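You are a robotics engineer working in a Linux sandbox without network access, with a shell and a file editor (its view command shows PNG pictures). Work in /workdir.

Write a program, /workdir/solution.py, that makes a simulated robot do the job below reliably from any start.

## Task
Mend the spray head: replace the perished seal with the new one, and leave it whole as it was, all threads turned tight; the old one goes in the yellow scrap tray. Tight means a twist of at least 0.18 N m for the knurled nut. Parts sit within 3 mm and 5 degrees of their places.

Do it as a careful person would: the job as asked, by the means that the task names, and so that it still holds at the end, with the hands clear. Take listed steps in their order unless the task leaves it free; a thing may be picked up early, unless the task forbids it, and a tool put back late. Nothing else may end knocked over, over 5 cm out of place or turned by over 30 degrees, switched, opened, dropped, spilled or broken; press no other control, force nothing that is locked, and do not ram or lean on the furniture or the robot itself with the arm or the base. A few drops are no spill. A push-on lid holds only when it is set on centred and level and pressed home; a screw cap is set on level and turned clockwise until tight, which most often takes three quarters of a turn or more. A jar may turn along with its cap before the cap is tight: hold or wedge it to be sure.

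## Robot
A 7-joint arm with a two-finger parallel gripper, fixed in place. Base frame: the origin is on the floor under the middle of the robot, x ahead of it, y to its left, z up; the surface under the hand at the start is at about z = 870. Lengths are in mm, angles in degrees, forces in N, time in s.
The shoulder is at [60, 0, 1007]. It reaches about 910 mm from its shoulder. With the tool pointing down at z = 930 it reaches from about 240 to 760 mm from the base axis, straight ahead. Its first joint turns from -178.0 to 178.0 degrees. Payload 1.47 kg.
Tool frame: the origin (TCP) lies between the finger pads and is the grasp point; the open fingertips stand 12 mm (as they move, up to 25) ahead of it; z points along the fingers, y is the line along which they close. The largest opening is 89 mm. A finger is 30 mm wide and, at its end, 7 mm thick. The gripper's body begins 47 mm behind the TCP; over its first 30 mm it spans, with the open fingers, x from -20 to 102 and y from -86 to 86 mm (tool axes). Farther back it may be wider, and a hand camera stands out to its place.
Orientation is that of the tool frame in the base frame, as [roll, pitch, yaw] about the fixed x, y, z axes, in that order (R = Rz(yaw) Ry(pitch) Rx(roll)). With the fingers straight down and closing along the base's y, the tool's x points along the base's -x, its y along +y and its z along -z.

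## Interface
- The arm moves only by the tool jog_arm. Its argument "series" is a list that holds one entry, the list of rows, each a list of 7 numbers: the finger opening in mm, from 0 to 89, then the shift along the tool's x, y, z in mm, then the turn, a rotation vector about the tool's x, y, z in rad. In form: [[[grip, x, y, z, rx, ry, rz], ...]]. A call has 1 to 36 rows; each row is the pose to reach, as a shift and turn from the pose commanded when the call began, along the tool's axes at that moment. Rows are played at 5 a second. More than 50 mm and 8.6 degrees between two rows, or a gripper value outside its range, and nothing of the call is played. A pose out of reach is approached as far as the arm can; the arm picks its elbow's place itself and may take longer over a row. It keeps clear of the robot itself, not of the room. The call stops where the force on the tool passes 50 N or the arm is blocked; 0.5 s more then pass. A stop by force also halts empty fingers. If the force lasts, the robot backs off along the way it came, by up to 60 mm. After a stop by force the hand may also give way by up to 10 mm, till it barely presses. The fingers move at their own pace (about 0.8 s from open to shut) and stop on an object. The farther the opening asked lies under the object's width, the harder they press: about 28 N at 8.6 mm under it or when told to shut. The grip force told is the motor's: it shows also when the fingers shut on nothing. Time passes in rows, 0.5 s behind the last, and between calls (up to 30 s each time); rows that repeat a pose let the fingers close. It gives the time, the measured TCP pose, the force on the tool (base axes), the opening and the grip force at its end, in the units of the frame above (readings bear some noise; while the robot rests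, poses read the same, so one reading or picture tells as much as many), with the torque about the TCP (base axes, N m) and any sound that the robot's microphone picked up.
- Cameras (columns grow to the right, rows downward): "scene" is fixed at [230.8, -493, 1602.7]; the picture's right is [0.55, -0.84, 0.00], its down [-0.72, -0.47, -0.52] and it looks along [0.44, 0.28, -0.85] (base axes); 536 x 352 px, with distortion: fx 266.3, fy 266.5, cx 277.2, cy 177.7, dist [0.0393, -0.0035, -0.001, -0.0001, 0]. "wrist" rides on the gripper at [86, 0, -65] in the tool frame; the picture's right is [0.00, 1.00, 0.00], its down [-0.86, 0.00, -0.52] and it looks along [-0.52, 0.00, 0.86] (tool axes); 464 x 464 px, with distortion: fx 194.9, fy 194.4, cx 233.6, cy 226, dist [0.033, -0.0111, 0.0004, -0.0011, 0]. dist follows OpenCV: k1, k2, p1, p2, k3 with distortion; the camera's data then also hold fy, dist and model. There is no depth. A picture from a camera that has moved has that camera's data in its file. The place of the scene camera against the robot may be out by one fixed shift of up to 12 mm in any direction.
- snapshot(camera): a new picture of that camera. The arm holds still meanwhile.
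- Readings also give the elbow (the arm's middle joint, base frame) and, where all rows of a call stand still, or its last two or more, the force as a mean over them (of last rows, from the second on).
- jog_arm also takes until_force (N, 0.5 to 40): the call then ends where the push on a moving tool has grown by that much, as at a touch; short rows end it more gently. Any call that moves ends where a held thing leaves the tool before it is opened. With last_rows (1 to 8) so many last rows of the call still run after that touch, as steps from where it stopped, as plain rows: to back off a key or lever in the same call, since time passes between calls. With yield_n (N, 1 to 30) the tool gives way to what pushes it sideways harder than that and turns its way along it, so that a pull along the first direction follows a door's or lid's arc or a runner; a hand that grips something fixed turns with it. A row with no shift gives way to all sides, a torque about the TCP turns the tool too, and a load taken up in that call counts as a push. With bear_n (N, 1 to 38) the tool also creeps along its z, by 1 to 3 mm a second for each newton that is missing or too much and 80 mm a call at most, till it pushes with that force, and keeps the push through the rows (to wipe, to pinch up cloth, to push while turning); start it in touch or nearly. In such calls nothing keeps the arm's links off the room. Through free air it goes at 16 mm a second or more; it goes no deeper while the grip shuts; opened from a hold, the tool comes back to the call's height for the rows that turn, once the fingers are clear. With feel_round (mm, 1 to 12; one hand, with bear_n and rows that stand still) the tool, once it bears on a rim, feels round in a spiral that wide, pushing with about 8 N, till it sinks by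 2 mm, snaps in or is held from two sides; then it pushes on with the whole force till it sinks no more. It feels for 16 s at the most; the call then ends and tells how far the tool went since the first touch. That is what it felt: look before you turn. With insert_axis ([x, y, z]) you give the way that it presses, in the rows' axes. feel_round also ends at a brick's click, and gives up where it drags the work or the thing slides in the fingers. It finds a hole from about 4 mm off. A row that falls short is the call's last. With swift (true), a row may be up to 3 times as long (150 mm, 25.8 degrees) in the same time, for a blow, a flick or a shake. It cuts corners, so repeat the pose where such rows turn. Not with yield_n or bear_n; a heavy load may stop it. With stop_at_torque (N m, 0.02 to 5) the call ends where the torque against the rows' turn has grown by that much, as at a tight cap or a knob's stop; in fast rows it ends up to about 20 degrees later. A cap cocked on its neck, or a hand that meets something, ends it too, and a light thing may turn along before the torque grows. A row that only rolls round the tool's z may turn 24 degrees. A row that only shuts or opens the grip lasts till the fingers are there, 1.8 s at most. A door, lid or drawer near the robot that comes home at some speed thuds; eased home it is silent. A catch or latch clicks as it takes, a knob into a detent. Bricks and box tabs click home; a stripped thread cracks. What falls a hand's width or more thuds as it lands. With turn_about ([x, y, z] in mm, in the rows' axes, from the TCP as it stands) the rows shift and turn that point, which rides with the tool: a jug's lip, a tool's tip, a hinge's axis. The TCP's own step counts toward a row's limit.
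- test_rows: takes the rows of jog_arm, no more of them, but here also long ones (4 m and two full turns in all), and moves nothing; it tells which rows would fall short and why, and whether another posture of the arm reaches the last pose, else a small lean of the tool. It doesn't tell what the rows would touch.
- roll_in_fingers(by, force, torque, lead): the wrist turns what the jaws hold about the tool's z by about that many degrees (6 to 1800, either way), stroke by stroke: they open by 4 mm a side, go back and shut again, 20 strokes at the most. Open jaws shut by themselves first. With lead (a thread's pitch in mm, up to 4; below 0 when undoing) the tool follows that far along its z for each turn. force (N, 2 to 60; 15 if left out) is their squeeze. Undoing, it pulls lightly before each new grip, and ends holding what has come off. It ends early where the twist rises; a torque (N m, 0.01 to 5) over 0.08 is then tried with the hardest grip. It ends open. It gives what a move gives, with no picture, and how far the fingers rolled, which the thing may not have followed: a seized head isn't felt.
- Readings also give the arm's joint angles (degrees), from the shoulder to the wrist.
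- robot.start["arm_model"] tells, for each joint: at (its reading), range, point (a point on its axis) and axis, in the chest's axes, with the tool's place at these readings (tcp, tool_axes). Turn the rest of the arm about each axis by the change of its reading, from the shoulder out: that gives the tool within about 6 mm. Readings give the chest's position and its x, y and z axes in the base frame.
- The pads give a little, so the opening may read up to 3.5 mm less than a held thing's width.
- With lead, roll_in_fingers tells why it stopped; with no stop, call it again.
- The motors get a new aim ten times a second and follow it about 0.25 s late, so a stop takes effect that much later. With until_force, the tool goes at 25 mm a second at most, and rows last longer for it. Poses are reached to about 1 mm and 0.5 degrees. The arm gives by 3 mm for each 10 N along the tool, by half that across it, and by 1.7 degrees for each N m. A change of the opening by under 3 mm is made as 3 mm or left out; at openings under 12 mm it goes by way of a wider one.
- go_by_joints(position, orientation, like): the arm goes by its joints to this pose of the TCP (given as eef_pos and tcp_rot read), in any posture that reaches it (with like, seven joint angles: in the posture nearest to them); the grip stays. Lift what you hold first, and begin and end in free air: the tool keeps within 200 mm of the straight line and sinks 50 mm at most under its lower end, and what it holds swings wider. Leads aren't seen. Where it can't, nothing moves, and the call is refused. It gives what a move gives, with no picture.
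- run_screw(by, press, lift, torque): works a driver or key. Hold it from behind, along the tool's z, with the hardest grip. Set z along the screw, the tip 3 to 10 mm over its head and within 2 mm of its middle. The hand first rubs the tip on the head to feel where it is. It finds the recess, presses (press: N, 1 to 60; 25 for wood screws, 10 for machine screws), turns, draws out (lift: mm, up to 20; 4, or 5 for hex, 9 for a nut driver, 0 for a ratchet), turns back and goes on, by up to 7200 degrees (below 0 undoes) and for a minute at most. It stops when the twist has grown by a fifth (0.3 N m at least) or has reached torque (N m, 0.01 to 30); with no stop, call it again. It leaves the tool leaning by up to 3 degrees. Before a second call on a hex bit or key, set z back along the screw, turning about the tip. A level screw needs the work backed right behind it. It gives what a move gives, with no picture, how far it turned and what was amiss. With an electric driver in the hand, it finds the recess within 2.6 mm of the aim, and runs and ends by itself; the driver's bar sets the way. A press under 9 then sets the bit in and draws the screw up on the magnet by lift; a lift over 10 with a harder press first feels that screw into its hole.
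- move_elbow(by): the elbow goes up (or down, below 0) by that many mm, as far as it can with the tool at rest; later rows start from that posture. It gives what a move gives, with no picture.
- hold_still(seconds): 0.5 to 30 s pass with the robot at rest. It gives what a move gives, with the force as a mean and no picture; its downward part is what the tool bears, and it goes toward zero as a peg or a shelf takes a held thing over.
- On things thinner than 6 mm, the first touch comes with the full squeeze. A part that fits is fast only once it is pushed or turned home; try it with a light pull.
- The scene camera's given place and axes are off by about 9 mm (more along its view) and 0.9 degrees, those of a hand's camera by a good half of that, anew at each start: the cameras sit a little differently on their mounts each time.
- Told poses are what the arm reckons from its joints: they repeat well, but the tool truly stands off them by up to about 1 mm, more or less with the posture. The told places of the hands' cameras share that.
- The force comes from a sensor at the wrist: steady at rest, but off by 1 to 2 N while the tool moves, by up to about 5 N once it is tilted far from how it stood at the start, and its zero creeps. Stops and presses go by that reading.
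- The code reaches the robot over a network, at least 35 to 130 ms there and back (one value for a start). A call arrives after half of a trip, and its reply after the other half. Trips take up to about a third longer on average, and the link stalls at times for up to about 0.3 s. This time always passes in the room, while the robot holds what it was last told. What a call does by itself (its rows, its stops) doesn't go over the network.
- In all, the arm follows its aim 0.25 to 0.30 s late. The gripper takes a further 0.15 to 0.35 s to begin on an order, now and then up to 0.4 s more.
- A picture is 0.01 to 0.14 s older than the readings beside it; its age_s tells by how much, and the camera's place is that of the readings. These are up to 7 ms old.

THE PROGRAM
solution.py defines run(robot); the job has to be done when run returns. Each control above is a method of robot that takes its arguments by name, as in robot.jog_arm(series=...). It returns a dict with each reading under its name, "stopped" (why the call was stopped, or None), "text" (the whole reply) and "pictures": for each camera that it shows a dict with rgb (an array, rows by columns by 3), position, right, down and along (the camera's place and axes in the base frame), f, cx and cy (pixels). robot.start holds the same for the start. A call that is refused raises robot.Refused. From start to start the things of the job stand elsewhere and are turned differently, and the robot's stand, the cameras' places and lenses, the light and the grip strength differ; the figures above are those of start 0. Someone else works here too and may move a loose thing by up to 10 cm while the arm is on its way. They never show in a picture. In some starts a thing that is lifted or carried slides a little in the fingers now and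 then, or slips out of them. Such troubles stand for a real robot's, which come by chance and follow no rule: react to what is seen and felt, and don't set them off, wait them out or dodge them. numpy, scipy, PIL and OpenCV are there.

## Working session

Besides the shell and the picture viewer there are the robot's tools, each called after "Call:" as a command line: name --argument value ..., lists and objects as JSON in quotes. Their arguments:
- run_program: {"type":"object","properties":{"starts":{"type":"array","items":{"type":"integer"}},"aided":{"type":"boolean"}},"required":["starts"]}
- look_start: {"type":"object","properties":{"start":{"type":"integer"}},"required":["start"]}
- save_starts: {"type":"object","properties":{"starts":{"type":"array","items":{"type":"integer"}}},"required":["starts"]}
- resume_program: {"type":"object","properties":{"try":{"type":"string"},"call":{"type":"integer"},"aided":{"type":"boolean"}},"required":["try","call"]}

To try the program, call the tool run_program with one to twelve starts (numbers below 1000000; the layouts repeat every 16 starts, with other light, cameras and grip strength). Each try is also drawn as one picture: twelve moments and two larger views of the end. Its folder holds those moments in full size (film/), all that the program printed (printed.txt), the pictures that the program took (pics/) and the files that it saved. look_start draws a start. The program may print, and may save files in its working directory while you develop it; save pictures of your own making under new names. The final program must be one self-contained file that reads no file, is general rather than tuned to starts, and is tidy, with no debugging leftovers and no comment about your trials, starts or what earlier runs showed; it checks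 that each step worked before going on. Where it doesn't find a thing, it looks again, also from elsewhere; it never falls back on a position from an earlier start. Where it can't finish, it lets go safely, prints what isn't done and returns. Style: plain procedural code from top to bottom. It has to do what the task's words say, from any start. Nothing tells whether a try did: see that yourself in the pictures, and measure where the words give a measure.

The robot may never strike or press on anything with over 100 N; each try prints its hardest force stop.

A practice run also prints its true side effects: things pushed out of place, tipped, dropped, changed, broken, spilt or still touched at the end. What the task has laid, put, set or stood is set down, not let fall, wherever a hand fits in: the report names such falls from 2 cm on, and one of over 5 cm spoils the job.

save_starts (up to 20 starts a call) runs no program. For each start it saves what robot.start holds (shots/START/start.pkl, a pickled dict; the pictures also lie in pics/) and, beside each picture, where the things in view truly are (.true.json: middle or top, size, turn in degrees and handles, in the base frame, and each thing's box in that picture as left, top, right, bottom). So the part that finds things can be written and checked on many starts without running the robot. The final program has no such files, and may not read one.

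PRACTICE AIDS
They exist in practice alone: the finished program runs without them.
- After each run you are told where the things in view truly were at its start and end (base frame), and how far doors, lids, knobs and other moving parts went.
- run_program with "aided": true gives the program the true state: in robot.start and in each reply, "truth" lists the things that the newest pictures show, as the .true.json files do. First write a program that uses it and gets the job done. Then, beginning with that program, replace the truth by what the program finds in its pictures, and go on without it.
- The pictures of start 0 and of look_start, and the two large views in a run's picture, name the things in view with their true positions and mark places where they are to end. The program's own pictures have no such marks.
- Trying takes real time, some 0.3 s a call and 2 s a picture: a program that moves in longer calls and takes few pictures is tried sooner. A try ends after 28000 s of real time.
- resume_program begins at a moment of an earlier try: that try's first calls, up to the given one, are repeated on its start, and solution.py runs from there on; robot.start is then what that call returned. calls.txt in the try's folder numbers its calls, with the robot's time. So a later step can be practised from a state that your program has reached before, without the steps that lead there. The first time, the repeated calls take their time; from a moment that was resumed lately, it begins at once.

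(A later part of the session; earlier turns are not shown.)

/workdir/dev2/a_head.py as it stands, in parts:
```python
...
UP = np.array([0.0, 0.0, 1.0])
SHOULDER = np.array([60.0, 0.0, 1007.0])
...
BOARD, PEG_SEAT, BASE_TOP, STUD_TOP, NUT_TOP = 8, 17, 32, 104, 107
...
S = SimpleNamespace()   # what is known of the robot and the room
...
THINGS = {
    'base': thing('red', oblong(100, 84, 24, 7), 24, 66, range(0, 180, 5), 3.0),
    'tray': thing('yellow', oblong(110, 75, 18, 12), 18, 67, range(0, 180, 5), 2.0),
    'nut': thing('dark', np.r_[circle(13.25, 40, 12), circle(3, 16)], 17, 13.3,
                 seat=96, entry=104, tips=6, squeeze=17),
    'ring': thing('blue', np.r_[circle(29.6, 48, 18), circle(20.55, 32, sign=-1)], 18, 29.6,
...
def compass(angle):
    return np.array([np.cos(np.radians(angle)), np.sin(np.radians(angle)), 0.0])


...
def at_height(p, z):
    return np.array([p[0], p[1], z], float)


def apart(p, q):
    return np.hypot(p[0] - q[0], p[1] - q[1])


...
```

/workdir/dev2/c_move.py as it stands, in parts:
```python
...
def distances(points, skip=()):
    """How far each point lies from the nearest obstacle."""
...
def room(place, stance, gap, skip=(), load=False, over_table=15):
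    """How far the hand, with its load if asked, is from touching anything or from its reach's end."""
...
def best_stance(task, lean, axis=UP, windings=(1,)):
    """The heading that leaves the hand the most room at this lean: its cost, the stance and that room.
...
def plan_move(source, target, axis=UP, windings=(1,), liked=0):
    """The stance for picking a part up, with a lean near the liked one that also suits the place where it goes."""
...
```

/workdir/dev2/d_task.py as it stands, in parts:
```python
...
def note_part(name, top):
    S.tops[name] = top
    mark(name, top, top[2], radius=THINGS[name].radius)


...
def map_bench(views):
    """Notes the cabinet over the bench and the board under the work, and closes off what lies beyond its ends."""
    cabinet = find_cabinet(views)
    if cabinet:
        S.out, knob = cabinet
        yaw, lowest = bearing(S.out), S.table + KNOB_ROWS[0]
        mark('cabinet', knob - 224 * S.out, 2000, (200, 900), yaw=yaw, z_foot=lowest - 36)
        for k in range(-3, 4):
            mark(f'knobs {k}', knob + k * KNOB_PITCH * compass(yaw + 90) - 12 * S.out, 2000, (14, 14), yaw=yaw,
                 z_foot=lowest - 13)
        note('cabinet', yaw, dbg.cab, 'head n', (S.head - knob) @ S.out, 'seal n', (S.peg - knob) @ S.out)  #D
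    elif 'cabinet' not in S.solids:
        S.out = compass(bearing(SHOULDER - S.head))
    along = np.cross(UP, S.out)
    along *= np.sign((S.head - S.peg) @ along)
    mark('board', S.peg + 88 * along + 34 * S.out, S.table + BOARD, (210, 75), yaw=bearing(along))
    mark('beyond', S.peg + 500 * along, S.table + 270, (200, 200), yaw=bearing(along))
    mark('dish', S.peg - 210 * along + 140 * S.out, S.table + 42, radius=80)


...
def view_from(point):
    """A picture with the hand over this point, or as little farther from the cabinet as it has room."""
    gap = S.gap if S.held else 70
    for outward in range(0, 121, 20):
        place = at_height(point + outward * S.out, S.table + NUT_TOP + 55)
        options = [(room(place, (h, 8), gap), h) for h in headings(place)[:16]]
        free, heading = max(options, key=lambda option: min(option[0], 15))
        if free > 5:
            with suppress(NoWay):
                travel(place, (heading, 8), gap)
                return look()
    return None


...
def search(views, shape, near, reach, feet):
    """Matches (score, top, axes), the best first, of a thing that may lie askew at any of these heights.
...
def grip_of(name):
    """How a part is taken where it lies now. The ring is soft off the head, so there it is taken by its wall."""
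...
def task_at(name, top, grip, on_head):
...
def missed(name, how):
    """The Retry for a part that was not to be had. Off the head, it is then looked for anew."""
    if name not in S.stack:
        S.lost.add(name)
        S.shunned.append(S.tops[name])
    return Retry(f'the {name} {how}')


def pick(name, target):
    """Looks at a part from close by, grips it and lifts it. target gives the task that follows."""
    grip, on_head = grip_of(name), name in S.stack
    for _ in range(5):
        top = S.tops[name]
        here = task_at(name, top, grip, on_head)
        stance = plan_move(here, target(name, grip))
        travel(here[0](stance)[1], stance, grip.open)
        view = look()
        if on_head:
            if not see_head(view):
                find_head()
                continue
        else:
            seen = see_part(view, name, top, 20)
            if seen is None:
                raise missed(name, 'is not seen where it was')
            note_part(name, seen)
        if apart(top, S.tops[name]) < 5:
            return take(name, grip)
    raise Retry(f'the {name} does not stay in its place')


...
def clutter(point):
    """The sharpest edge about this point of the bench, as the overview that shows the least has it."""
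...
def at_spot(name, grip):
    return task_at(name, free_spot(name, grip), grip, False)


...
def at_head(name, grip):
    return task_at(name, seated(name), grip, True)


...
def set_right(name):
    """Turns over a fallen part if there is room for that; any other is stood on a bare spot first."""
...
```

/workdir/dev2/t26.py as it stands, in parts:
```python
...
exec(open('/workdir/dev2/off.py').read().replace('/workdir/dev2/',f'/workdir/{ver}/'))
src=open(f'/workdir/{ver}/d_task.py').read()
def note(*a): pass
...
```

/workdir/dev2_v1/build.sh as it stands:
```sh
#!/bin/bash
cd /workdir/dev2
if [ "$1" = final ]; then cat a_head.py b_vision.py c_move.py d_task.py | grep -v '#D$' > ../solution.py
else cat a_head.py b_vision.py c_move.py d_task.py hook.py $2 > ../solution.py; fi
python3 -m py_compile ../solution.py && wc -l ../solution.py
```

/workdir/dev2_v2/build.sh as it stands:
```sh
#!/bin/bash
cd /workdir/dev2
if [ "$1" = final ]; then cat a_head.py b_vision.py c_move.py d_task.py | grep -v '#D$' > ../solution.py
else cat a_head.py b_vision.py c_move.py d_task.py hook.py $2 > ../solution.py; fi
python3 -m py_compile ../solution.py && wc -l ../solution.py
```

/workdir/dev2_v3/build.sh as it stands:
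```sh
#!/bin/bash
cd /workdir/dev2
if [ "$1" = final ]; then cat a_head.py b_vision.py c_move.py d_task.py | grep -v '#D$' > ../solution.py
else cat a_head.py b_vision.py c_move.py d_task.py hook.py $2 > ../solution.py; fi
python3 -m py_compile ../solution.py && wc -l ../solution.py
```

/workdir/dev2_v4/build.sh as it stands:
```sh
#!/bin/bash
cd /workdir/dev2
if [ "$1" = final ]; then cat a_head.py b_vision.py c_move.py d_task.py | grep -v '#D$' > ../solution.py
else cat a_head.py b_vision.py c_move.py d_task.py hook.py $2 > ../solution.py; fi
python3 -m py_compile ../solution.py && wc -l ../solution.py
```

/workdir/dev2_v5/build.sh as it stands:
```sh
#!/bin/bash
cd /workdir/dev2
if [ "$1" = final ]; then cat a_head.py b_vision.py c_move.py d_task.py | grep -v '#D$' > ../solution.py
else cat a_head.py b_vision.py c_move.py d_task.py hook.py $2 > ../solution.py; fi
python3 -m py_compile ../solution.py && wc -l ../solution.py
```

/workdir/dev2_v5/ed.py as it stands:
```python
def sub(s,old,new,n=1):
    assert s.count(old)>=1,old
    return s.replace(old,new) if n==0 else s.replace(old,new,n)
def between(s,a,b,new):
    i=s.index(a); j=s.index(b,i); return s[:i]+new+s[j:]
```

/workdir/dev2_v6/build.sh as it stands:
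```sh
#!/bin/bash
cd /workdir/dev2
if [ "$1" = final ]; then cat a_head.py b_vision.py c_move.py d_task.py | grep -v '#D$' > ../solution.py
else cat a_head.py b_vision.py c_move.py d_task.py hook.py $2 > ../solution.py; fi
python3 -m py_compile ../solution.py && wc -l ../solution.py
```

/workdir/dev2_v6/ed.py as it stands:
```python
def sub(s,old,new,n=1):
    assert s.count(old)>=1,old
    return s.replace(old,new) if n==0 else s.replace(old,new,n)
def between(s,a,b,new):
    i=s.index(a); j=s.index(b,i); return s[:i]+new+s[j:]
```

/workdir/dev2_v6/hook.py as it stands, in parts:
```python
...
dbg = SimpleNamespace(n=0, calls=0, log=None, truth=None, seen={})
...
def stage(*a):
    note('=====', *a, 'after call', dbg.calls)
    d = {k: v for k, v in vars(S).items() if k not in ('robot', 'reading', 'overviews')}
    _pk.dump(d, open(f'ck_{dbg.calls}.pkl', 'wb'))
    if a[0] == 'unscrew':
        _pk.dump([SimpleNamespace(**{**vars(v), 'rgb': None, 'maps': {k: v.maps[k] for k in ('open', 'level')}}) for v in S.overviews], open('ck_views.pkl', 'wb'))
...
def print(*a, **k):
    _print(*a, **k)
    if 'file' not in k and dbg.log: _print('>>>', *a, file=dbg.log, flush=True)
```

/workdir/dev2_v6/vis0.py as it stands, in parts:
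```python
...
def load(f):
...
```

```bash
cd /workdir; cd runs/047_start747200; tail -75 calls.txt | awk '{printf "%s:%s:%s ", $1,$2,substr($4,1,4)}'; python3 - <<'E'
from PIL import Image, ImageDraw
import glob,json
fs=sorted(glob.glob('pics/*_wrist.png'))
print(len(fs))
sel=fs[-24:]
im=Image.new('RGB',(260*6,260*4))
for k,f in enumerate(sel):
    t=Image.open(f).convert('RGB').crop((0,0,464,400)).resize((260,224)); ImageDraw.Draw(t).text((3,3),f[5:8],fill=(255,0,255))
    im.paste(t,(260*(k%6),228*(k//6)))
im.crop((0,0,1560,912)).save('/tmp/m.png')
E
```

```text
268:567.3:jog_ 269:567.4:snap 270:569.2:jog_ 271:570.7:jog_ 272:572.3:jog_ 273:573.6:jog_ 274:574.8:jog_ 275:574.9:snap 276:577.2:jog_ 277:578.0:jog_ 278:578.8:jog_ 279:581.4:jog_ 280:582.5:jog_ 281:583.3:jog_ 282:584.1:jog_ 283:587.3:jog_ 284:588.1:jog_ 285:590.2:jog_ 286:592.1:jog_ 287:593.3:jog_ 288:594.8:jog_ 289:594.9:snap 290:596.3:jog_ 291:598.3:jog_ 292:598.4:snap 293:600.7:jog_ 294:602.7:jog_ 295:604.9:jog_ 296:606.9:jog_ 297:607.9:jog_ 298:608.0:snap 299:609.1:jog_ 300:610.0:jog_ 301:610.8:jog_ 302:613.4:jog_ 303:615.0:jog_ 304:616.8:jog_ 305:618.0:jog_ 306:619.2:jog_ 307:619.3:snap 308:620.8:jog_ 309:622.4:jog_ 310:622.5:snap 311:624.8:jog_ 312:626.2:jog_ 313:628.4:jog_ 314:630.2:jog_ 315:631.2:jog_ 316:631.3:snap 317:633.3:jog_ 318:636.1:jog_ 319:637.3:jog_ 320:638.9:jog_ 321:640.1:jog_ 322:641.5:jog_ 323:641.6:snap 324:643.2:jog_ 325:644.6:jog_ 326:646.2:jog_ 327:646.3:snap 328:648.9:jog_ 329:650.1:jog_ 330:651.5:jog_ 331:652.8:jog_ 332:654.6:jog_ 333:654.7:snap 334:659.2:jog_ 335:660.1:jog_ 336:660.2:snap 337:661.3:jog_ 338:663.5:jog_ 339:664.5:jog_ 340:664.6:snap 341:667.4:jog_ 342:668.8:jog_ 35
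```

View /tmp/m.png

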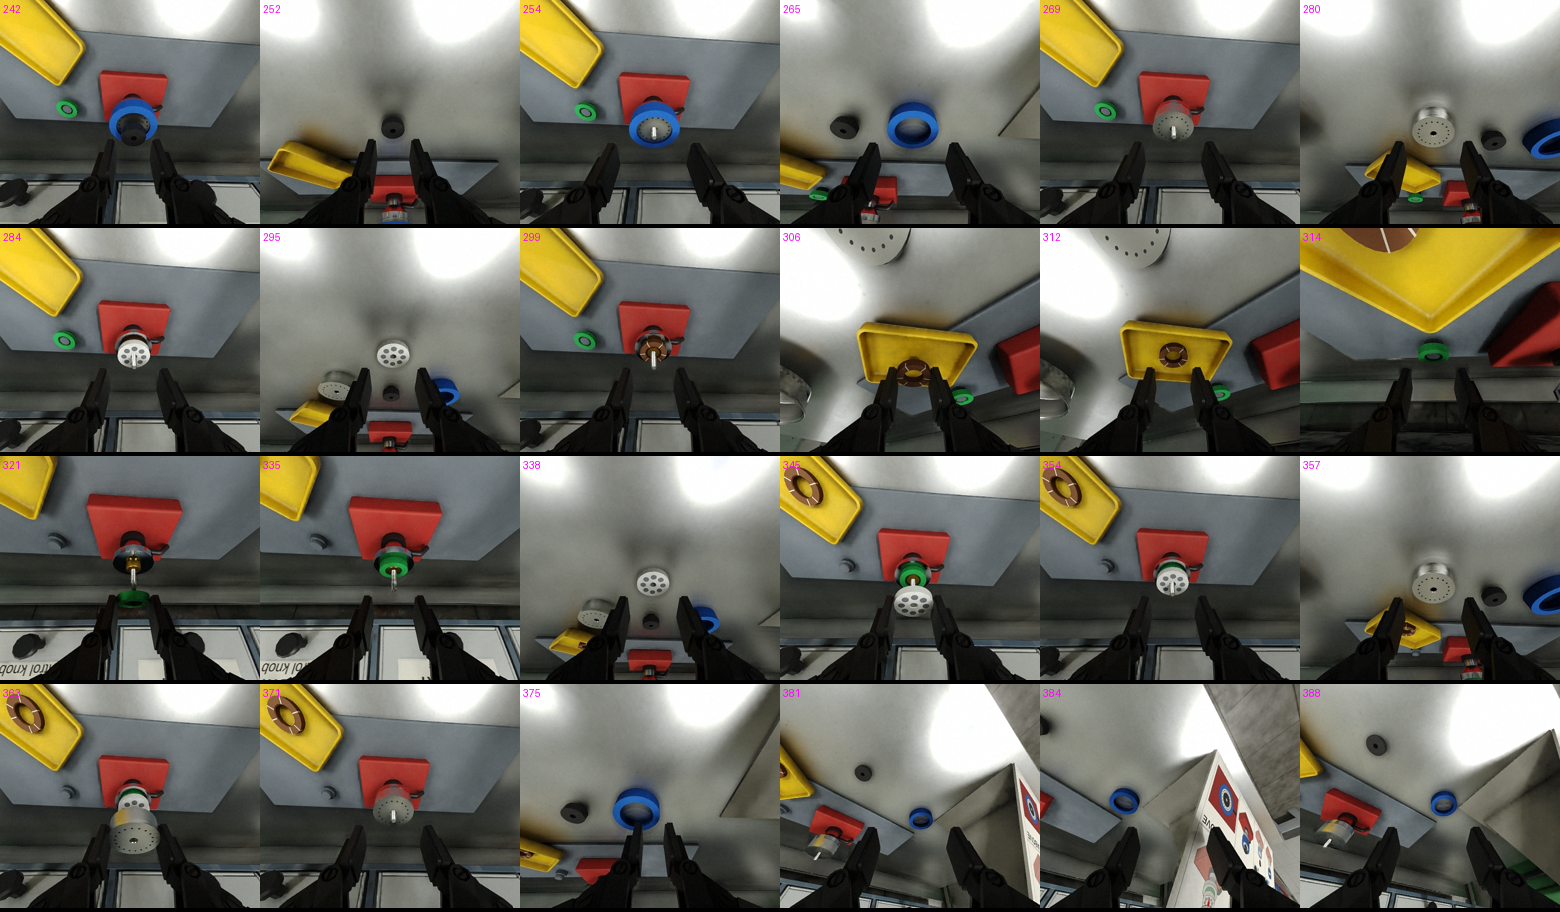

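```bash
cd /workdir; cp -r dev2 dev2_v7; cd dev2; python3 - <<'E'
from ed import *
s=open('d_task.py').read()
s=sub(s,'''        stance = plan_move(here, target(name, grip))
''','''        try:
            stance = plan_move(here, target(name, grip))
        except GiveUp:
            if on_head:
                raise
            raise missed(name, 'lies too cramped for its usual grip') from None
''')
s=sub(s,'''S.peg + 500 * along, S.table + 270, (200, 200)''','''S.peg + 500 * along + 75 * S.out, S.table + 270, (200, 275)''')
open('d_task.py','w').write(s)
E
cat > t27.py <<'E'
import pickle,glob,re,sys,copy,collections
src=''.join(open(f'/workdir/dev2/{f}.py').read() for f in ('a_head','b_vision','c_move','d_task'))
exec('\n'.join(l for l in src.split('\n') if not l.endswith('#D')))
rng=np.random.default_rng(0); seen=set()
for f in sorted(glob.glob('/workdir/runs/036_*/log.txt')+glob.glob('/workdir/runs/04[36]_*/log.txt')+glob.glob('/workdir/runs/03[12]_*/log.txt')):
    d=f[:-8]; lay=int(d.split('start')[1])%16
    m=re.search(r'===== new seal fit after call (\d+)',open(f).read())
    if not m or lay in seen or lay%2!=int(sys.argv[1]): continue
    seen.add(lay)
    base=pickle.load(open(f'{d}/ck_{m.group(1)}.pkl','rb')); res=collections.Counter(); bad=[]
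    for name in ('ring','plate','disc','nut','new seal'):
        for k in range(14):
            vars(S).clear(); vars(S).update(copy.deepcopy(base)); S.overviews=[]; S.clutter={}; map_bench([])
            along=np.cross(UP,S.out); along*=np.sign((S.head-S.peg)@along)
            p=S.tops[name]+rng.uniform(50,100)*compass(rng.uniform(0,360)); r=THINGS[name].radius
            if distances(at_height(p,S.table+10)[None],(name,'board','beyond'))[0]<r+8 or (p-S.peg)@along>325-r: continue
            b=distances(at_height(p,S.table+1)[None],[q for q in S.solids if q!='board'])[0]
            note_part(name,at_height(p,S.table+THINGS[name].height+BOARD*(b<0)))
            try:
                g=grip_of(name); plan_move(task_at(name,S.tops[name],g,False),at_head(name,g)); res['direct']+=1
            except GiveUp:
                S.fallen[name]=SimpleNamespace(axis=UP,upturned=False,on_table=True,on_rim=False)
                try:
                    g=grip_of(name); plan_move(task_at(name,S.tops[name],g,False),at_spot(name,g),UP,(1,-1)); res['fallback']+=1
                except GiveUp as e:
                    res['fail']+=1; bad.append((name,int((p-S.peg)@along),int((p-S.peg)@S.out),int(apart(p,SHOULDER))))
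    print(lay,dict(res),bad,flush=True)
E
(timeout 550 python3 t27.py 0 > /tmp/a.txt 2>&1 &); timeout 550 python3 t27.py 1 > /tmp/b.txt 2>&1; sleep 20; cat /tmp/a.txt /tmp/b.txt | cut -c1-250
```

```text
2 {'direct': 36, 'fail': 1} [('new seal', 11, -79, 621)]
14 {'direct': 38, 'fallback': 3} []
8 {'direct': 34, 'fallback': 4, 'fail': 3} [('disc', 296, 235, 484), ('new seal', -24, -116, 601), ('new seal', 6, -108, 599)]
10 {'direct': 43, 'fallback': 1} []
12 {'direct': 38, 'fallback': 2} []
4 {'direct': 33, 'fail': 5, 'fallback': 4} [('disc', 298, 252, 545), ('disc', 303, 278, 535), ('disc', 296, 188, 580), ('disc', 288, 252, 536), ('new seal', 23, -90, 663)]
6 {'direct': 42, 'fail': 2} [('new seal', 31, -71, 643), ('new seal', 28, -70, 642)]
1 {'direct': 40, 'fallback': 2, 'fail': 1} [('new seal', 65, -48, 647)]
5 {'direct': 44, 'fail': 1} [('new seal', -18, -90, 710)]
9 {'direct': 34, 'fallback': 1, 'fail': 4} [('new seal', 25, -86, 625), ('new seal', 44, -41, 593), ('new seal', -18, -100, 624), ('new seal', 12, -92, 627)]
11 {'direct': 29, 'fallback': 9} []
13 {'direct': 38, 'fallback': 6, 'fail': 1} [('new seal', -7, -90, 692)]
15 {'direct': 36, 'fallback': 2, 'fail': 4} [('new seal', 70, -58, 579), ('new seal', 4, -86, 593), ('new seal', -42, -43, 546), ('new seal', -44, -42, 545)]
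7 {'direct': 44, 'fallback': 2} []
3 {'direct': 52, 'fallback': 3} []
```

```bash
cd /workdir/dev2; cat > t28.py <<'E'
import pickle,glob,re,sys,copy,collections,os
src=''.join(open(f'/workdir/dev2/{f}.py').read() for f in ('a_head','b_vision','c_move','d_task'))
exec('\n'.join(l for l in src.split('\n') if not l.endswith('#D')))
res=collections.defaultdict(list)
for f in sorted(glob.glob('/workdir/runs/0[234]*/ck_views.pkl')):
    d=os.path.dirname(f); lay=int(d.split('start')[1])%16
    m=re.search(r'===== unscrew after call (\d+)',open(d+'/log.txt').read())
    if not m: continue
    vars(S).clear(); vars(S).update(pickle.load(open(f'{d}/ck_{m.group(1)}.pkl','rb'))); S.overviews=pickle.load(open(f,'rb')); S.clutter={}
    along=np.cross(UP,S.out); along*=np.sign((S.head-S.peg)@along)
    res[lay].append(tuple(int(1000*clutter(at_height(S.peg+a*along+b*S.out,S.table))) for a,b in ((335,280),)))
for k in sorted(res): print(k,[r[0] for r in res[k]])
E
python3 t28.py
```

```text
0 [106, 70, 57]
1 [262, 186, 197, 192, 188, 252, 185]
2 [50, 28, 50, 259, 323, 241]
3 [282, 229, 289, 322, 263, 327, 333, 288, 302, 323]
4 [224, 196, 267, 267]
5 [319, 273, 317, 309, 306, 298, 272, 279, 271, 257, 276, 300, 311]
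6 [215, 177, 260]
7 [225, 232, 231, 218, 223, 225, 307]
8 [253, 253]
9 [188, 217, 207, 195, 164, 234]
10 [176, 184, 180]
11 [178, 174, 173, 50, 301]
12 [200, 215, 230, 245, 213, 234, 169, 238]
13 [244, 222, 236, 197, 278]
14 [246, 247, 163, 157, 153, 181, 239, 167]
15 [218, 185, 213, 205, 293]
```

```bash
cd /workdir/dev2; python3 - <<'E'
from ed import *
s=open('d_task.py').read()
s=sub(s,'''    """A picture with the hand over this point, or as little farther from the cabinet as it has room."""
    gap = S.gap if S.held else 70
    for outward in range(0, 121, 20):
        place = at_height(point + outward * S.out, S.table + NUT_TOP + 55)
''','''    """A picture with the hand over this point, or as little off it toward open space as gives it room."""
    gap = S.gap if S.held else 70
    along = np.cross(UP, S.out)
    along *= np.sign((S.head - point) @ along)
    for outward, inward in sorted(product(range(0, 121, 20), range(0, 126, 25)), key=sum):
        place = at_height(point + outward * S.out + inward * along, S.table + NUT_TOP + 55)
''')
open('d_task.py','w').write(s)
E
cat > x_edge.py <<'E'

# test rig: puts parked parts close to the leaflet before they are refitted
import random as _rd
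def _displace(name):
    global free_spot
    along = np.cross(UP, S.out); along *= np.sign((S.head - S.peg) @ along)
    S.fallen[name] = SimpleNamespace(axis=UP, upturned=False, on_table=True, on_rim=False)
    old, was = free_spot, S.tops[name]
    best_stance.__defaults__ = (UP, (1, -1))
    try:
        for _ in range(40):
            p = at_height(S.peg + dbg.rnd.uniform(262, 282) * along + dbg.rnd.uniform(145, 215) * S.out, S.table + THINGS[name].height)
            g = grip_of(name)
            if distances(at_height(p, S.table + 5)[None], (name, 'beyond'))[0] > 40 and max(best_stance(task_at(name, p, g, False), l)[2] for l in (24, 33)) > 0: break
        else:
            print('rig: no place'); return
        free_spot = lambda *a: p
        set_right(name); note('EDGE', name, p)
        S.lost.add(name); S.tops[name] = was
    finally:
        free_spot = old; best_stance.__defaults__ = (UP, (1,)); S.fallen.pop(name, None)
_shift = shift
def shift(name, target, deliver):
    if deliver is fit and name in dbg.plan:
        stage('rig', name)
        try:
            _displace(name)
        except (Retry, GiveUp) as e:
            print('rig:', e); S.lost.add(name)
    return _shift(name, target, deliver)
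_run0 = _run
def _run(robot):
    dbg.rnd = _rd.Random(int(abs(robot.start['eef_pos'][0]*1000+robot.start['pictures']['wrist']['f']*100)))
    import json as _js
    known = [_js.load(open(f'/workdir/runs/{r}/pics/000_wrist.json')) for r in ('047_start747200', '044_start982410')]
    replay = any(abs(k['f'] - robot.start['pictures']['wrist']['f']) < 0.02 for k in known)
    dbg.plan = [] if replay else ['ring', dbg.rnd.choice(('nut', 'plate', 'disc'))]
    print(dbg.plan)
    _run0(robot)
E
ls ../runs/047_start747200/pics | head -3; python3 -c "
import json;print(list(json.load(open('/workdir/runs/047_start747200/pics/000_wrist.json'))))"; ./build.sh dev x_edge.py
```

```text
000_scene.json
000_scene.png
000_wrist.json
['position', 'right', 'down', 'along', 'f', 'cx', 'cy', 'fy', 'dist', 'model', 'age_s']
1653 ../solution.py
```

Call:
run_program --starts '[747200,982410,212,217,219]'

```text
start 747200: the program ran to its end; ended at 1117 s after 535 calls; force stops 0; side effects: none; picture: runs/048_start747200/film.png
truly, at the start (base frame, mm): spray head middle [678.0, -150.0, 926.0], turned -137.0 degrees; new seal middle [610.0, -247.0, 891.0], turned -137.0 degrees; spray plate middle [678.0, -150.0, 950.0], turned -137.0 degrees; guard ring middle [678.0, -150.0, 955.0], turned -137.0 degrees; knurled nut middle [678.0, -150.0, 968.0], turned -137.0 degrees; yellow scrap tray top [528.0, -180.0, 882.0], turned 89.0 degrees; scrap tray middle [528.0, -180.0, 887.0], turned 89.0 degrees; steel parts dish middle [318.0, -247.0, 891.0], turned -135.0 degrees; peeler hose tail drawer middle [693.0, -325.0, 1200.0], slid to 0.0 (shut 0.0, open 135.0); urn control knob drawer middle [693.0, -325.0, 1115.0], slid to -0.0 (shut 0.0, open 135.0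); sink hose tail drawer middle [693.0, -325.0, 1285.0], slid to 0.0 (shut 0.0, open 135.0); peeler table foot drawer middle [566.0, -453.0, 1200.0], slid to 0.0 (shut 0.0, open 135.0); repair board middle [651.0, -161.0, 882.0], turned -137.0 degrees; urn plug fuse drawer middle [566.0, -453.0, 1115.0], slid to 0.0 (shut 0.0, open 135.0); sink table foot drawer middle [566.0, -453.0, 1285.0], slid to 0.0 (shut 0.0, open 135.0); laundry control knob drawer middle [693.0, -325.0, 1030.0], slid to 0.0 (shut 0.0, open 135.0)
truly, at the end (base frame, mm): spray head middle [680.0, -149.0, 926.0], turned -138.0 degrees; spray plate middle [680.0, -149.0, 950.0], turned -142.0 degrees; guard ring middle [680.0, -149.0, 955.0], turned -164.0 degrees; knurled nut middle [680.0, -149.0, 968.0], turned -160.0 degrees; perished seal middle [529.0, -181.0, 886.0], turned -172.0 degrees; yellow scrap tray top [529.0, -180.0, 882.0], turned 89.0 degrees; repair board middle [651.0, -161.0, 882.0], turned -137.0 degrees; scrap tray middle [529.0, -180.0, 887.0], turned 89.0 degrees; laundry plug fuse drawer middle [820.0, -198.0, 1030.0], slid to -0.0 (shut 0.0, open 135.0); urn lid knob drawer middle [820.0, -198.0, 1115.0], slid to 0.0 (shut 0.0, open 135.0); laundry control knob drawer middle [693.0, -325.0, 1030.0], slid to 0.0 (shut 0.0, open 135.0); urn control knob drawer middle [693.0, -325.0, 1115.0], slid to -0.0 (shut 0.0, open 135.0); peeler control knob drawer middle [820.0, -198.0, 1200.0], slid to 0.0 (shut 0.0, open 135.0); peeler hose tail drawer middle [693.0, -325.0, 1200.0], slid to 0.0 (shut 0.0, open 135.0); sink sealing ring drawer middle [820.0, -198.0, 1285.0], slid to -0.0 (shut 0.0, open 135.0); laundry sealing ring drawer middle [948.0, -71.0, 1030.0],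 slid to 0.0 (shut 0.0, open 135.0)
truly, parts that move: peeler hose tail drawer slides from 0 (shut) to 135 (open) mm: 0 at the start, 0 to 0 on the way, 0 at the end; urn control knob drawer slides from 0 (shut) to 135 (open) mm: -0 at the start, -0 to -0 on the way, -0 at the end; sink hose tail drawer slides from 0 (shut) to 135 (open) mm: 0 at the start, 0 to 0 on the way, 0 at the end; peeler table foot drawer slides from 0 (shut) to 135 (open) mm: 0 at the start, 0 to 0 on the way, 0 at the end; urn plug fuse drawer slides from 0 (shut) to 135 (open) mm: 0 at the start, 0 to 0 on the way, 0 at the end; sink table foot drawer slides from 0 (shut) to 135 (open) mm: 0 at the start, 0 to 0 on the way, 0 at the end; laundry control knob drawer slides from 0 (shut) to 135 (open) mm: 0 at the start, 0 to 0 on the way, 0 at the end; laundry table foot drawer slides from 0 (shut) to 135 (open) mm: 0 at the start, 0 to 0 on the way, 0 at the end
[]
the way is blocked; trying again
The spray head is mended.
t 1116.7 real 3408 cpu 27

start 982410: the program ran to its end; ended at 523 s after 297 calls; force stops 0; side effects: none; picture: runs/048_start982410/film.png
truly, at the start (base frame, mm): spray head middle [628.0, -91.0, 926.0], turned -121.0 degrees; new seal middle [567.0, -197.0, 891.0], turned -135.0 degrees; spray plate middle [628.0, -91.0, 950.0], turned -121.0 degrees; guard ring middle [628.0, -91.0, 955.0], turned -121.0 degrees; knurled nut middle [628.0, -91.0, 968.0], turned -121.0 degrees; yellow scrap tray top [488.0, -226.0, 882.0], turned -135.0 degrees; repair board middle [605.0, -110.0, 882.0], turned -135.0 degrees; scrap tray middle [488.0, -226.0, 887.0], turned -135.0 degrees; steel parts dish middle [318.0, -247.0, 891.0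], turned -135.0 degrees; urn control knob drawer middle [693.0, -325.0, 1115.0], slid to -0.0 (shut 0.0, open 135.0); peeler control knob drawer middle [820.0, -198.0, 1200.0], slid to 0.0 (shut 0.0, open 135.0); peeler hose tail drawer middle [693.0, -325.0, 1200.0], slid to 0.0 (shut 0.0, open 135.0); laundry plug fuse drawer middle [820.0, -198.0, 1030.0], slid to -0.0 (shut 0.0, open 135.0)
truly, at the end (base frame, mm): spray head middle [628.0, -91.0, 926.0], turned -121.0 degrees; spray plate middle [628.0, -90.0, 950.0], turned -129.0 degrees; guard ring middle [627.0, -91.0, 955.0], turned -135.0 degrees; knurled nut middle [628.0, -91.0, 968.0], turned -69.0 degrees; perished seal middle [486.0, -227.0, 886.0], turned 169.0 degrees; yellow scrap tray top [488.0, -226.0, 882.0], turned -135.0 degrees; repair board middle [604.0, -110.0, 882.0], turned -135.0 degrees; scrap tray middle [488.0, -226.0, 887.0], turned -135.0 degrees; laundry plug fuse drawer middle [820.0, -198.0, 1030.0], slid to -0.0 (shut 0.0, open 135.0); laundry control knob drawer middle [693.0, -325.0, 1030.0], slid to 0.0 (shut 0.0, open 135.0); urn control knob drawer middle [693.0, -325.0, 1115.0], slid to -0.0 (shut 0.0, open 135.0); peeler control knob drawer middle [820.0, -198.0, 1200.0], slid to 0.0 (shut 0.0, open 135.0); peeler hose tail drawer middle [693.0, -325.0, 1200.0], slid to 0.0 (shut 0.0, open 135.0); steel parts dish middle [318.0, -247.0, 891.0], turned -135.0 degrees; sink sealing ring drawer middle [820.0, -198.0, 1285.0], slid to -0.0 (shut 0.0, open 135.0); laundry sealing ring drawer middle [948.0, -71.0, 1030.0], slid to 0.0 (shut 0.0, open 135.0)
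truly, parts that move: urn control knob drawer slides from 0 (shut) to 135 (open) mm: -0 at the start, -0 to -0 on the way, -0 at the end; peeler control knob drawer slides from 0 (shut) to 135 (open) mm: 0 at the start, 0 to 0 on the way, 0 at the end; peeler hose tail drawer slides from 0 (shut) to 135 (open) mm: 0 at the start, 0 to 0 on the way, 0 at the end; laundry plug fuse drawer slides from 0 (shut) to 135 (open) mm: -0 at the start, -0 to -0 on the way, -0 at the end; peeler table foot drawer slides from 0 (shut) to 135 (open) mm: 0 at the start, 0 to 0 on the way, 0 at the end; urn plug fuse drawer slides from 0 (shut) to 135 (open) mm: 0 at the start, 0 to 0 on the way, 0 at the end; sink table foot drawer slides from 0 (shut) to 135 (open) mm: 0 at the start, 0 to 0 on the way, 0 at the end; sink hose tail drawer slides from 0 (shut) to 135 (open) mm: 0 at the start, 0 to 0 on the way, 0 at the end
[]
The spray head is mended.
t 522.7 real 1496 cpu 15

start 212: the program ran to its end; ended at 537 s after 304 calls; force stops 0; side effects: none; picture: runs/048_start212/film.png
truly, at the start (base frame, mm): spray head middle [644.0, -148.0, 926.0], turned -121.0 degrees; new seal middle [567.0, -267.0, 891.0], turned -135.0 degrees; spray plate middle [644.0, -148.0, 950.0], turned -121.0 degrees; guard ring middle [644.0, -148.0, 955.0], turned -121.0 degrees; knurled nut middle [644.0, -148.0, 968.0], turned -121.0 degrees; yellow scrap tray top [488.0, -297.0, 882.0], turned -135.0 degrees; repair board middle [605.0, -180.0, 882.0], turned -135.0 degrees; scrap tray middle [488.0, -297.0, 887.0], turned -135.0 degrees; steel parts dish middle [318.0, -318.0, 891.0], turned -135.0 degrees
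truly, at the end (base frame, mm): spray head middle [642.0, -150.0, 926.0], turned -122.0 degrees; spray plate middle [642.0, -150.0, 950.0], turned -130.0 degrees; guard ring middle [642.0, -150.0, 955.0], turned -134.0 degrees; knurled nut middle [642.0, -150.0, 968.0], turned -68.0 degrees; perished seal middle [485.0, -300.0, 886.0], turned 168.0 degrees; yellow scrap tray top [487.0, -298.0, 882.0], turned -135.0 degrees; repair board middle [604.0, -181.0, 882.0], turned -135.0 degrees; scrap tray middle [487.0, -298.0, 887.0], turned -135.0 degrees; laundry plug fuse drawer middle [820.0, -269.0, 1030.0], slid to -0.0 (shut 0.0, open 135.0); urn lid knob drawer middle [820.0, -269.0, 1115.0], slid to 0.0 (shut 0.0, open 135.0); laundry control knob drawer middle [693.0, -396.0, 1030.0], slid to 0.0 (shut 0.0, open 135.0); peeler control knob drawer middle [820.0, -269.0, 1200.0], slid to 0.0 (shut 0.0, open 135.0); urn control knob drawer middle [693.0, -396.0, 1115.0], slid to -0.0 (shut 0.0, open 135.0); peeler hose tail drawer middle [693.0, -396.0, 1200.0], slid to 0.0 (shut 0.0, open 135.0); laundry sealing ring drawer middle [948.0, -141.0, 1030.0], slid to 0.0 (shut 0.0, open 135.0); steel parts dish middle [318.0, -318.0, 891.0], turned -135.0 degrees
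truly, parts that move: peeler table foot drawer slides from 0 (shut) to 135 (open) mm: 0 at the start, 0 to 0 on the way, 0 at the end; urn plug fuse drawer slides from 0 (shut) to 135 (open) mm: 0 at the start, 0 to 0 on the way, 0 at the end; peeler hose tail drawer slides from 0 (shut) to 135 (open) mm: 0 at the start, 0 to 0 on the way, 0 at the end; urn control knob drawer slides from 0 (shut) to 135 (open) mm: -0 at the start, -0 to -0 on the way, -0 at the end; laundry plug fuse drawer slides from 0 (shut) to 135 (open) mm: -0 at the start, -0 to -0 on the way, -0 at the end; urn lid knob drawer slides from 0 (shut) to 135 (open) mm: 0 at the start, 0 to 0 on the way, 0 at the end; laundry control knob drawer slides from 0 (shut) to 135 (open) mm: 0 at the start, 0 to 0 on the way, 0 at the end; peeler control knob drawer slides from 0 (shut) to 135 (open) mm: 0 at the start, 0 to 0 on the way, 0 at the end
[]
The spray head is mended.
t 537.4 real 1453 cpu 13

start 217: the program ran to its end; ended at 538 s after 305 calls; force stops 0; side effects: none; picture: runs/048_start217/film.png
truly, at the start (base frame, mm): spray head middle [617.0, -90.0, 926.0], turned -131.0 degrees; new seal middle [567.0, -197.0, 891.0], turned -135.0 degrees; spray plate middle [617.0, -90.0, 950.0], turned -131.0 degrees; guard ring middle [617.0, -90.0, 955.0], turned -131.0 degrees; knurled nut middle [617.0, -90.0, 968.0], turned -131.0 degrees; yellow scrap tray top [496.0, -154.0, 882.0], turned 148.0 degrees; steel parts dish middle [318.0, -247.0, 891.0], turned -135.0 degrees; peeler table foot drawer middle [566.0, -453.0, 1200.0], slid to 0.0 (shut 0.0, open 135.0); urn plug fuse drawer middle [566.0, -453.0, 1115.0], slid to 0.0 (shut 0.0, open 135.0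); sink table foot drawer middle [566.0, -453.0, 1285.0], slid to 0.0 (shut 0.0, open 135.0); peeler tap washer drawer middle [438.0, -580.0, 1200.0], slid to 0.0 (shut 0.0, open 135.0); urn tap aerator drawer middle [438.0, -580.0, 1115.0], slid to 0.0 (shut 0.0, open 135.0); laundry table foot drawer middle [566.0, -453.0, 1030.0], slid to 0.0 (shut 0.0, open 135.0); scrap tray middle [496.0, -154.0, 887.0], turned 148.0 degrees; sink control knob drawer middle [438.0, -580.0, 1285.0], slid to -0.0 (shut 0.0, open 135.0); lamp starter middle [425.0, -580.0, 1028.0], turned 100.0 degrees
truly, at the end (base frame, mm): spray head middle [616.0, -89.0, 926.0], turned -132.0 degrees; spray plate middle [616.0, -88.0, 950.0], turned -141.0 degrees; guard ring middle [616.0, -89.0, 955.0], turned -145.0 degrees; knurled nut middle [616.0, -89.0, 968.0], turned -82.0 degrees; perished seal middle [497.0, -155.0, 886.0], turned -130.0 degrees; yellow scrap tray top [496.0, -154.0, 882.0], turned 148.0 degrees; repair board middle [604.0, -109.0, 882.0], turned -135.0 degrees; scrap tray middle [496.0, -154.0, 887.0], turned 148.0 degrees; laundry plug fuse drawer middle [820.0, -198.0, 1030.0], slid to -0.0 (shut 0.0, open 135.0); urn lid knob drawer middle [820.0, -198.0, 1115.0], slid to 0.0 (shut 0.0, open 135.0); laundry control knob drawer middle [693.0, -325.0, 1030.0], slid to 0.0 (shut 0.0, open 135.0); urn control knob drawer middle [693.0, -325.0, 1115.0], slid to -0.0 (shut 0.0, open 135.0); steel parts dish middle [318.0, -247.0, 891.0], turned -135.0 degrees; peeler control knob drawer middle [820.0, -198.0, 1200.0], slid to 0.0 (shut 0.0, open 135.0); peeler hose tail drawer middle [693.0, -325.0, 1200.0], slid to 0.0 (shut 0.0, open 135.0); sink sealing ring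 drawer middle [820.0, -198.0, 1285.0], slid to -0.0 (shut 0.0, open 135.0)
truly, parts that move: peeler table foot drawer slides from 0 (shut) to 135 (open) mm: 0 at the start, 0 to 0 on the way, 0 at the end; urn plug fuse drawer slides from 0 (shut) to 135 (open) mm: 0 at the start, 0 to 0 on the way, 0 at the end; sink table foot drawer slides from 0 (shut) to 135 (open) mm: 0 at the start, 0 to 0 on the way, 0 at the end; peeler tap washer drawer slides from 0 (shut) to 135 (open) mm: 0 at the start, 0 to 0 on the way, 0 at the end; urn tap aerator drawer slides from 0 (shut) to 135 (open) mm: 0 at the start, 0 to 0 on the way, 0 at the end; laundry table foot drawer slides from 0 (shut) to 135 (open) mm: 0 at the start, 0 to 0 on the way, 0 at the end; sink control knob drawer slides from 0 (shut) to 135 (open) mm: -0 at the start, -0 to -0 on the way, -0 at the end; peeler hose tail drawer slides from 0 (shut) to 135 (open) mm: 0 at the start, 0 to 0 on the way, 0 at the end
[]
The spray head is mended.
t 538.1 real 1539 cpu 15

start 219: the program ran to its end; ended at 512 s after 298 calls; force stops 0; side effects: none; picture: runs/048_start219/film.png
truly, at the start (base frame, mm): spray head middle [555.0, 65.0, 926.0], turned -107.0 degrees; new seal middle [590.0, -88.0, 891.0], turned -90.0 degrees; spray plate middle [555.0, 65.0, 950.0], turned -107.0 degrees; guard ring middle [555.0, 65.0, 955.0], turned -107.0 degrees; knurled nut middle [555.0, 65.0, 968.0], turned -107.0 degrees; yellow scrap tray top [555.0, -165.0, 882.0], turned -90.0 degrees; steel parts dish middle [450.0, -300.0, 891.0], turned -90.0 degrees; scrap tray middle [555.0, -165.0, 887.0], turned -90.0 degrees; repair board middle [555.0, 0.0, 882.0], turned -90.0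 degrees; urn plug fuse drawer middle [770.0, -270.0, 1115.0], slid to 0.0 (shut 0.0, open 135.0); peeler table foot drawer middle [770.0, -270.0, 1200.0], slid to 0.0 (shut 0.0, open 135.0); laundry table foot drawer middle [770.0, -270.0, 1030.0], slid to 0.0 (shut 0.0, open 135.0); urn control knob drawer middle [770.0, -90.0, 1115.0], slid to -0.0 (shut 0.0, open 135.0); sink table foot drawer middle [770.0, -270.0, 1285.0], slid to 0.0 (shut 0.0, open 135.0); peeler hose tail drawer middle [770.0, -90.0, 1200.0], slid to 0.0 (shut 0.0, open 135.0); laundry control knob drawer middle [770.0, -90.0, 1030.0], slid to 0.0 (shut 0.0, open 135.0)
truly, at the end (base frame, mm): spray head middle [557.0, 64.0, 926.0], turned -107.0 degrees; spray plate middle [557.0, 64.0, 950.0], turned -111.0 degrees; guard ring middle [557.0, 64.0, 955.0], turned -109.0 degrees; knurled nut middle [557.0, 64.0, 968.0], turned -62.0 degrees; perished seal middle [556.0, -166.0, 886.0], turned -57.0 degrees; yellow scrap tray top [556.0, -166.0, 882.0], turned -90.0 degrees; repair board middle [556.0, 0.0, 882.0], turned -90.0 degrees; scrap tray middle [556.0, -166.0, 887.0], turned -90.0 degrees; laundry plug fuse drawer middle [770.0, 90.0, 1030.0], slid to -0.0 (shut 0.0, open 135.0); urn lid knob drawer middle [770.0, 90.0, 1115.0], slid to 0.0 (shut 0.0, open 135.0); peeler control knob drawer middle [770.0, 90.0, 1200.0], slid to 0.0 (shut 0.0, open 135.0); laundry control knob drawer middle [770.0, -90.0, 1030.0], slid to 0.0 (shut 0.0, open 135.0); urn control knob drawer middle [770.0, -90.0, 1115.0], slid to -0.0 (shut 0.0, open 135.0); peeler hose tail drawer middle [770.0, -90.0, 1200.0], slid to 0.0 (shut 0.0, open 135.0); laundry sealing ring drawer middle [770.0, 270.0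, 1030.0], slid to 0.0 (shut 0.0, open 135.0); urn sealing ring drawer middle [770.0, 270.0, 1115.0], slid to 0.0 (shut 0.0, open 135.0)
truly, parts that move: urn plug fuse drawer slides from 0 (shut) to 135 (open) mm: 0 at the start, 0 to 0 on the way, 0 at the end; peeler table foot drawer slides from 0 (shut) to 135 (open) mm: 0 at the start, 0 to 0 on the way, 0 at the end; laundry table foot drawer slides from 0 (shut) to 135 (open) mm: 0 at the start, 0 to 0 on the way, 0 at the end; urn control knob drawer slides from 0 (shut) to 135 (open) mm: -0 at the start, -0 to -0 on the way, -0 at the end; sink table foot drawer slides from 0 (shut) to 135 (open) mm: 0 at the start, 0 to 0 on the way, 0 at the end; peeler hose tail drawer slides from 0 (shut) to 135 (open) mm: 0 at the start, 0 to 0 on the way, 0 at the end; laundry control knob drawer slides from 0 (shut) to 135 (open) mm: 0 at the start, 0 to 0 on the way, 0 at the end; sink hose tail drawer slides from 0 (shut) to 135 (open) mm: 0 at the start, 0 to 0 on the way, 0 at the end
[]
The spray head is mended.
t 512.0 real 1486 cpu 14
```

```bash
cd /workdir; cd runs/048_start747200; grep '=====\|^swing\|>>>\|^cabinet' log.txt | cut -c1-90 | tr '\n' ';'; echo; n=$(grep -n 'way is blocked' log.txt | head -1 | cut -d: -f1); sed -n "$((n-4)),$((n+4))p" log.txt | ../../dev2/lg 140; grep -h '^swing\|^cabinet' ../0[234]*_start{0,16,32,48,147,400,1008}/log.txt 2>/dev/null | cut -c1-70 | sort | uniq | head -14; cd /workdir/dev2; python3 - <<'E'
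s=open('x_edge.py').read()
i=s.index('    import json'); j=s.index('    print(dbg.plan)')
s=s[:i]+"    dbg.plan = ['ring', dbg.rnd.choice(('nut', 'plate', 'disc'))]\n"+s[j:]
open('x_edge.py','w').write(s)
E
```

```text
>>> [];===== survey after call 0;cabinet 134.2 23.64 head n 28.0 seal n 5.83;===== pick_side after call 10;===== calibrate after call 14;cabinet 134.4 25.09 head n 28.0 seal n 11.41;cabinet 134.4 25.1 head n 28.0 seal n 11.45;===== unscrew after call 31;swing 480.4 512.4 15;===== nut park after call 178;===== ring park after call 190;===== plate park after call 202;===== disc park after call 215;===== old seal scrap after call 228;===== new seal fit after call 244;===== disc fit after call 258;===== plate fit after call 274;===== ring fit after call 292;>>> the way is blocked; trying again;===== nut fit after call 349;===== screw_down after call 364;swing 480.41 512.41 15;>>> The spray head is mended.;>>> t 1116.7 real 3408 cpu 27;
  #320 643.1 7 g72 u4 [668.3, -146.3, 983.9] F [0.1, -0.6, 0.8] T 0.03 g 73.2 0.1  
  #321 644.3 1 g44  [668.3, -146.4, 984.0] F [-0.1, -0.8, 1.0] T 0.03 g 58.3 27.8  
  #322 646.2 6 g44 u5 [667.9, -145.7, 1011.3] F [0.3, -0.4, 0.5] T 0.01 g 58.3 27.9  
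travel 3 needed 5.48 has -16.58
>>> the way is blocked; trying again
travel 3 needed 5.48 has 6.18
  #323 648.2 3 g44  [619.1, -96.0, 1022.3] F [0.1, -0.3, 0.5] T 0.02 g 58.3 27.9  
  #324 653.2 22 g44  [537.2, -67.6, 1022.0] F [-0.5, -0.6, 0.4] T -0.03 g 58.3 28.3  
  #325 658.0 21 g44  [458.0, -40.4, 1021.6] F [-0.1, -0.7, 0.7] T 0.04 g 58.3 28.3  
cabinet 133.86 14.69 head n 34.0 seal n 12.48
cabinet 134.3 14.11 head n 36.0 seal n 8.23
cabinet 134.3 20.24 head n 98.0 seal n 75.14
cabinet 134.33 14.67 head n 32.0 seal n 4.35
cabinet 134.33 19.33 head n 100.0 seal n 77.02
cabinet 134.43 31.26 head n 30.0 seal n 3.47
cabinet 134.44 31.56 head n 30.0 seal n 3.37
cabinet 134.46 31.89 head n 26.0 seal n -0.68
cabinet 135.41 29.63 head n 28.0 seal n 8.29
cabinet 135.42 29.08 head n 28.0 seal n 8.5
cabinet 135.47 32.03 head n 32.0 seal n 7.44
cabinet 135.92 17.62 head n 100.0 seal n 75.2
cabinet 135.95 23.85 head n 102.0 seal n 77.12
swing 155.33 275.33 0
```

```bash
cd /workdir/runs/048_start747200; awk '/===== ring fit/{p=1} /===== nut fit/{p=0} p' log.txt | grep -v '^  #\|pic [0-9]\|^travel\|^likely' | cut -c1-110 | head -30; n=$(grep -n 'way is blocked' log.txt | head -1 | cut -d: -f1); sed -n "$((n-22)),$((n-7))p" log.txt | grep '^  #' | ../../dev2/lg 120; cd ..; for f in 0[234]*/log.txt; do s=${f#*start}; s=${s%/*}; [ $((s%16)) = 0 ] && echo $f $(grep -m1 '^swing' $f); done
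```

```text
===== ring fit after call 292
stance [494.0, 15.0] room 10.76
part ring 0.75 0.99 [ 0.22 -0.76  0.  ]
head 0.8 0.79 [-0.37 -0.33 32.  ] -0.01
held ring 0.61 1.0 [ 1.49 -0.3  -1.82] free 1.0 [ 1.49 -0.3  -1.82] [-13.83   0.92]
dab ring [0. 0. 0.] [ 0.04  0.3  -3.56] [-0.11  0.    0.  ]
fitted off ring 0.95
head 0.61 0.72 [ 0.16  0.25 32.  ] 0.01
part ring 0.41 0.15 [2.91 0.83 0.  ]
inspect ring 0.44 [ 687.6  -143.32  970.07] 29.37
stance [181.0, 18.0] room 9.17
>>> the way is blocked; trying again
inspect ring 0.38 [488.63 -77.01 888.29] 2.06
inspect upturned ring -0.01 [490.4  -78.3  888.92] 8.52
inspect ring on its rim 0.16 [499.93 -85.94 904.74] 28.4
stance [493.0, 15.0] room 9.53
part ring 0.75 1.0 [ 0.19 -0.74  0.  ]
head 0.81 0.79 [-0.21  0.28 32.  ] 0.03
held ring 0.63 1.0 [ 1.55  0.17 -0.73] free 1.0 [ 1.55  0.17 -0.73] [-14.77   0.33]
dab ring [0. 0. 0.] [-0.53 -0.41 -4.17] [-0.09 -0.06  0.  ]
fitted off ring 0.43
head 0.62 0.74 [-0.14 -0.28 32.  ] -0.06
part ring 0.78 0.99 [-0.45 -0.22  0.  ]
  #309 617.3 1 g20  [687.2, -128.6, 1017.2] F [0.1, -0.2, 0.6] T 0.0 g 19.2 0.2  
  #310 618.9 2 g70  [651.2, -120.3, 1031.9] F [-0.4, -0.3, 0.9] T 0.01 g 70.3 0.1  
  #312 624.5 8 g70  [697.1, -85.6, 1033.0] F [-0.2, -0.7, 0.8] T 0.01 g 70.3 0.0  
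  #314 626.6 7 g70  [646.4, -162.2, 1032.0] F [-0.3, -0.1, 0.8] T 0.01 g 70.3 0.1  
  #316 629.6 2 g72  [597.4, -112.6, 1031.9] F [0.1, -0.4, 1.2] T 0.01 g 73.2 0.1  
  #317 634.6 22 g72  [591.0, -86.9, 1032.3] F [-0.2, -0.4, 0.7] T 0.0 g 73.2 0.1  
020_start0/log.txt swing 480.47 512.47 10
021_start0/log.txt swing 480.46 512.46 15
030_start304/log.txt swing 476.41 512.41 10
039_start32/log.txt
048_start747200/log.txt swing 480.4 512.4 15
```

```bash
cd /workdir/dev2; ./build.sh dev x_edge.py
```

```text
1650 ../solution.py
```

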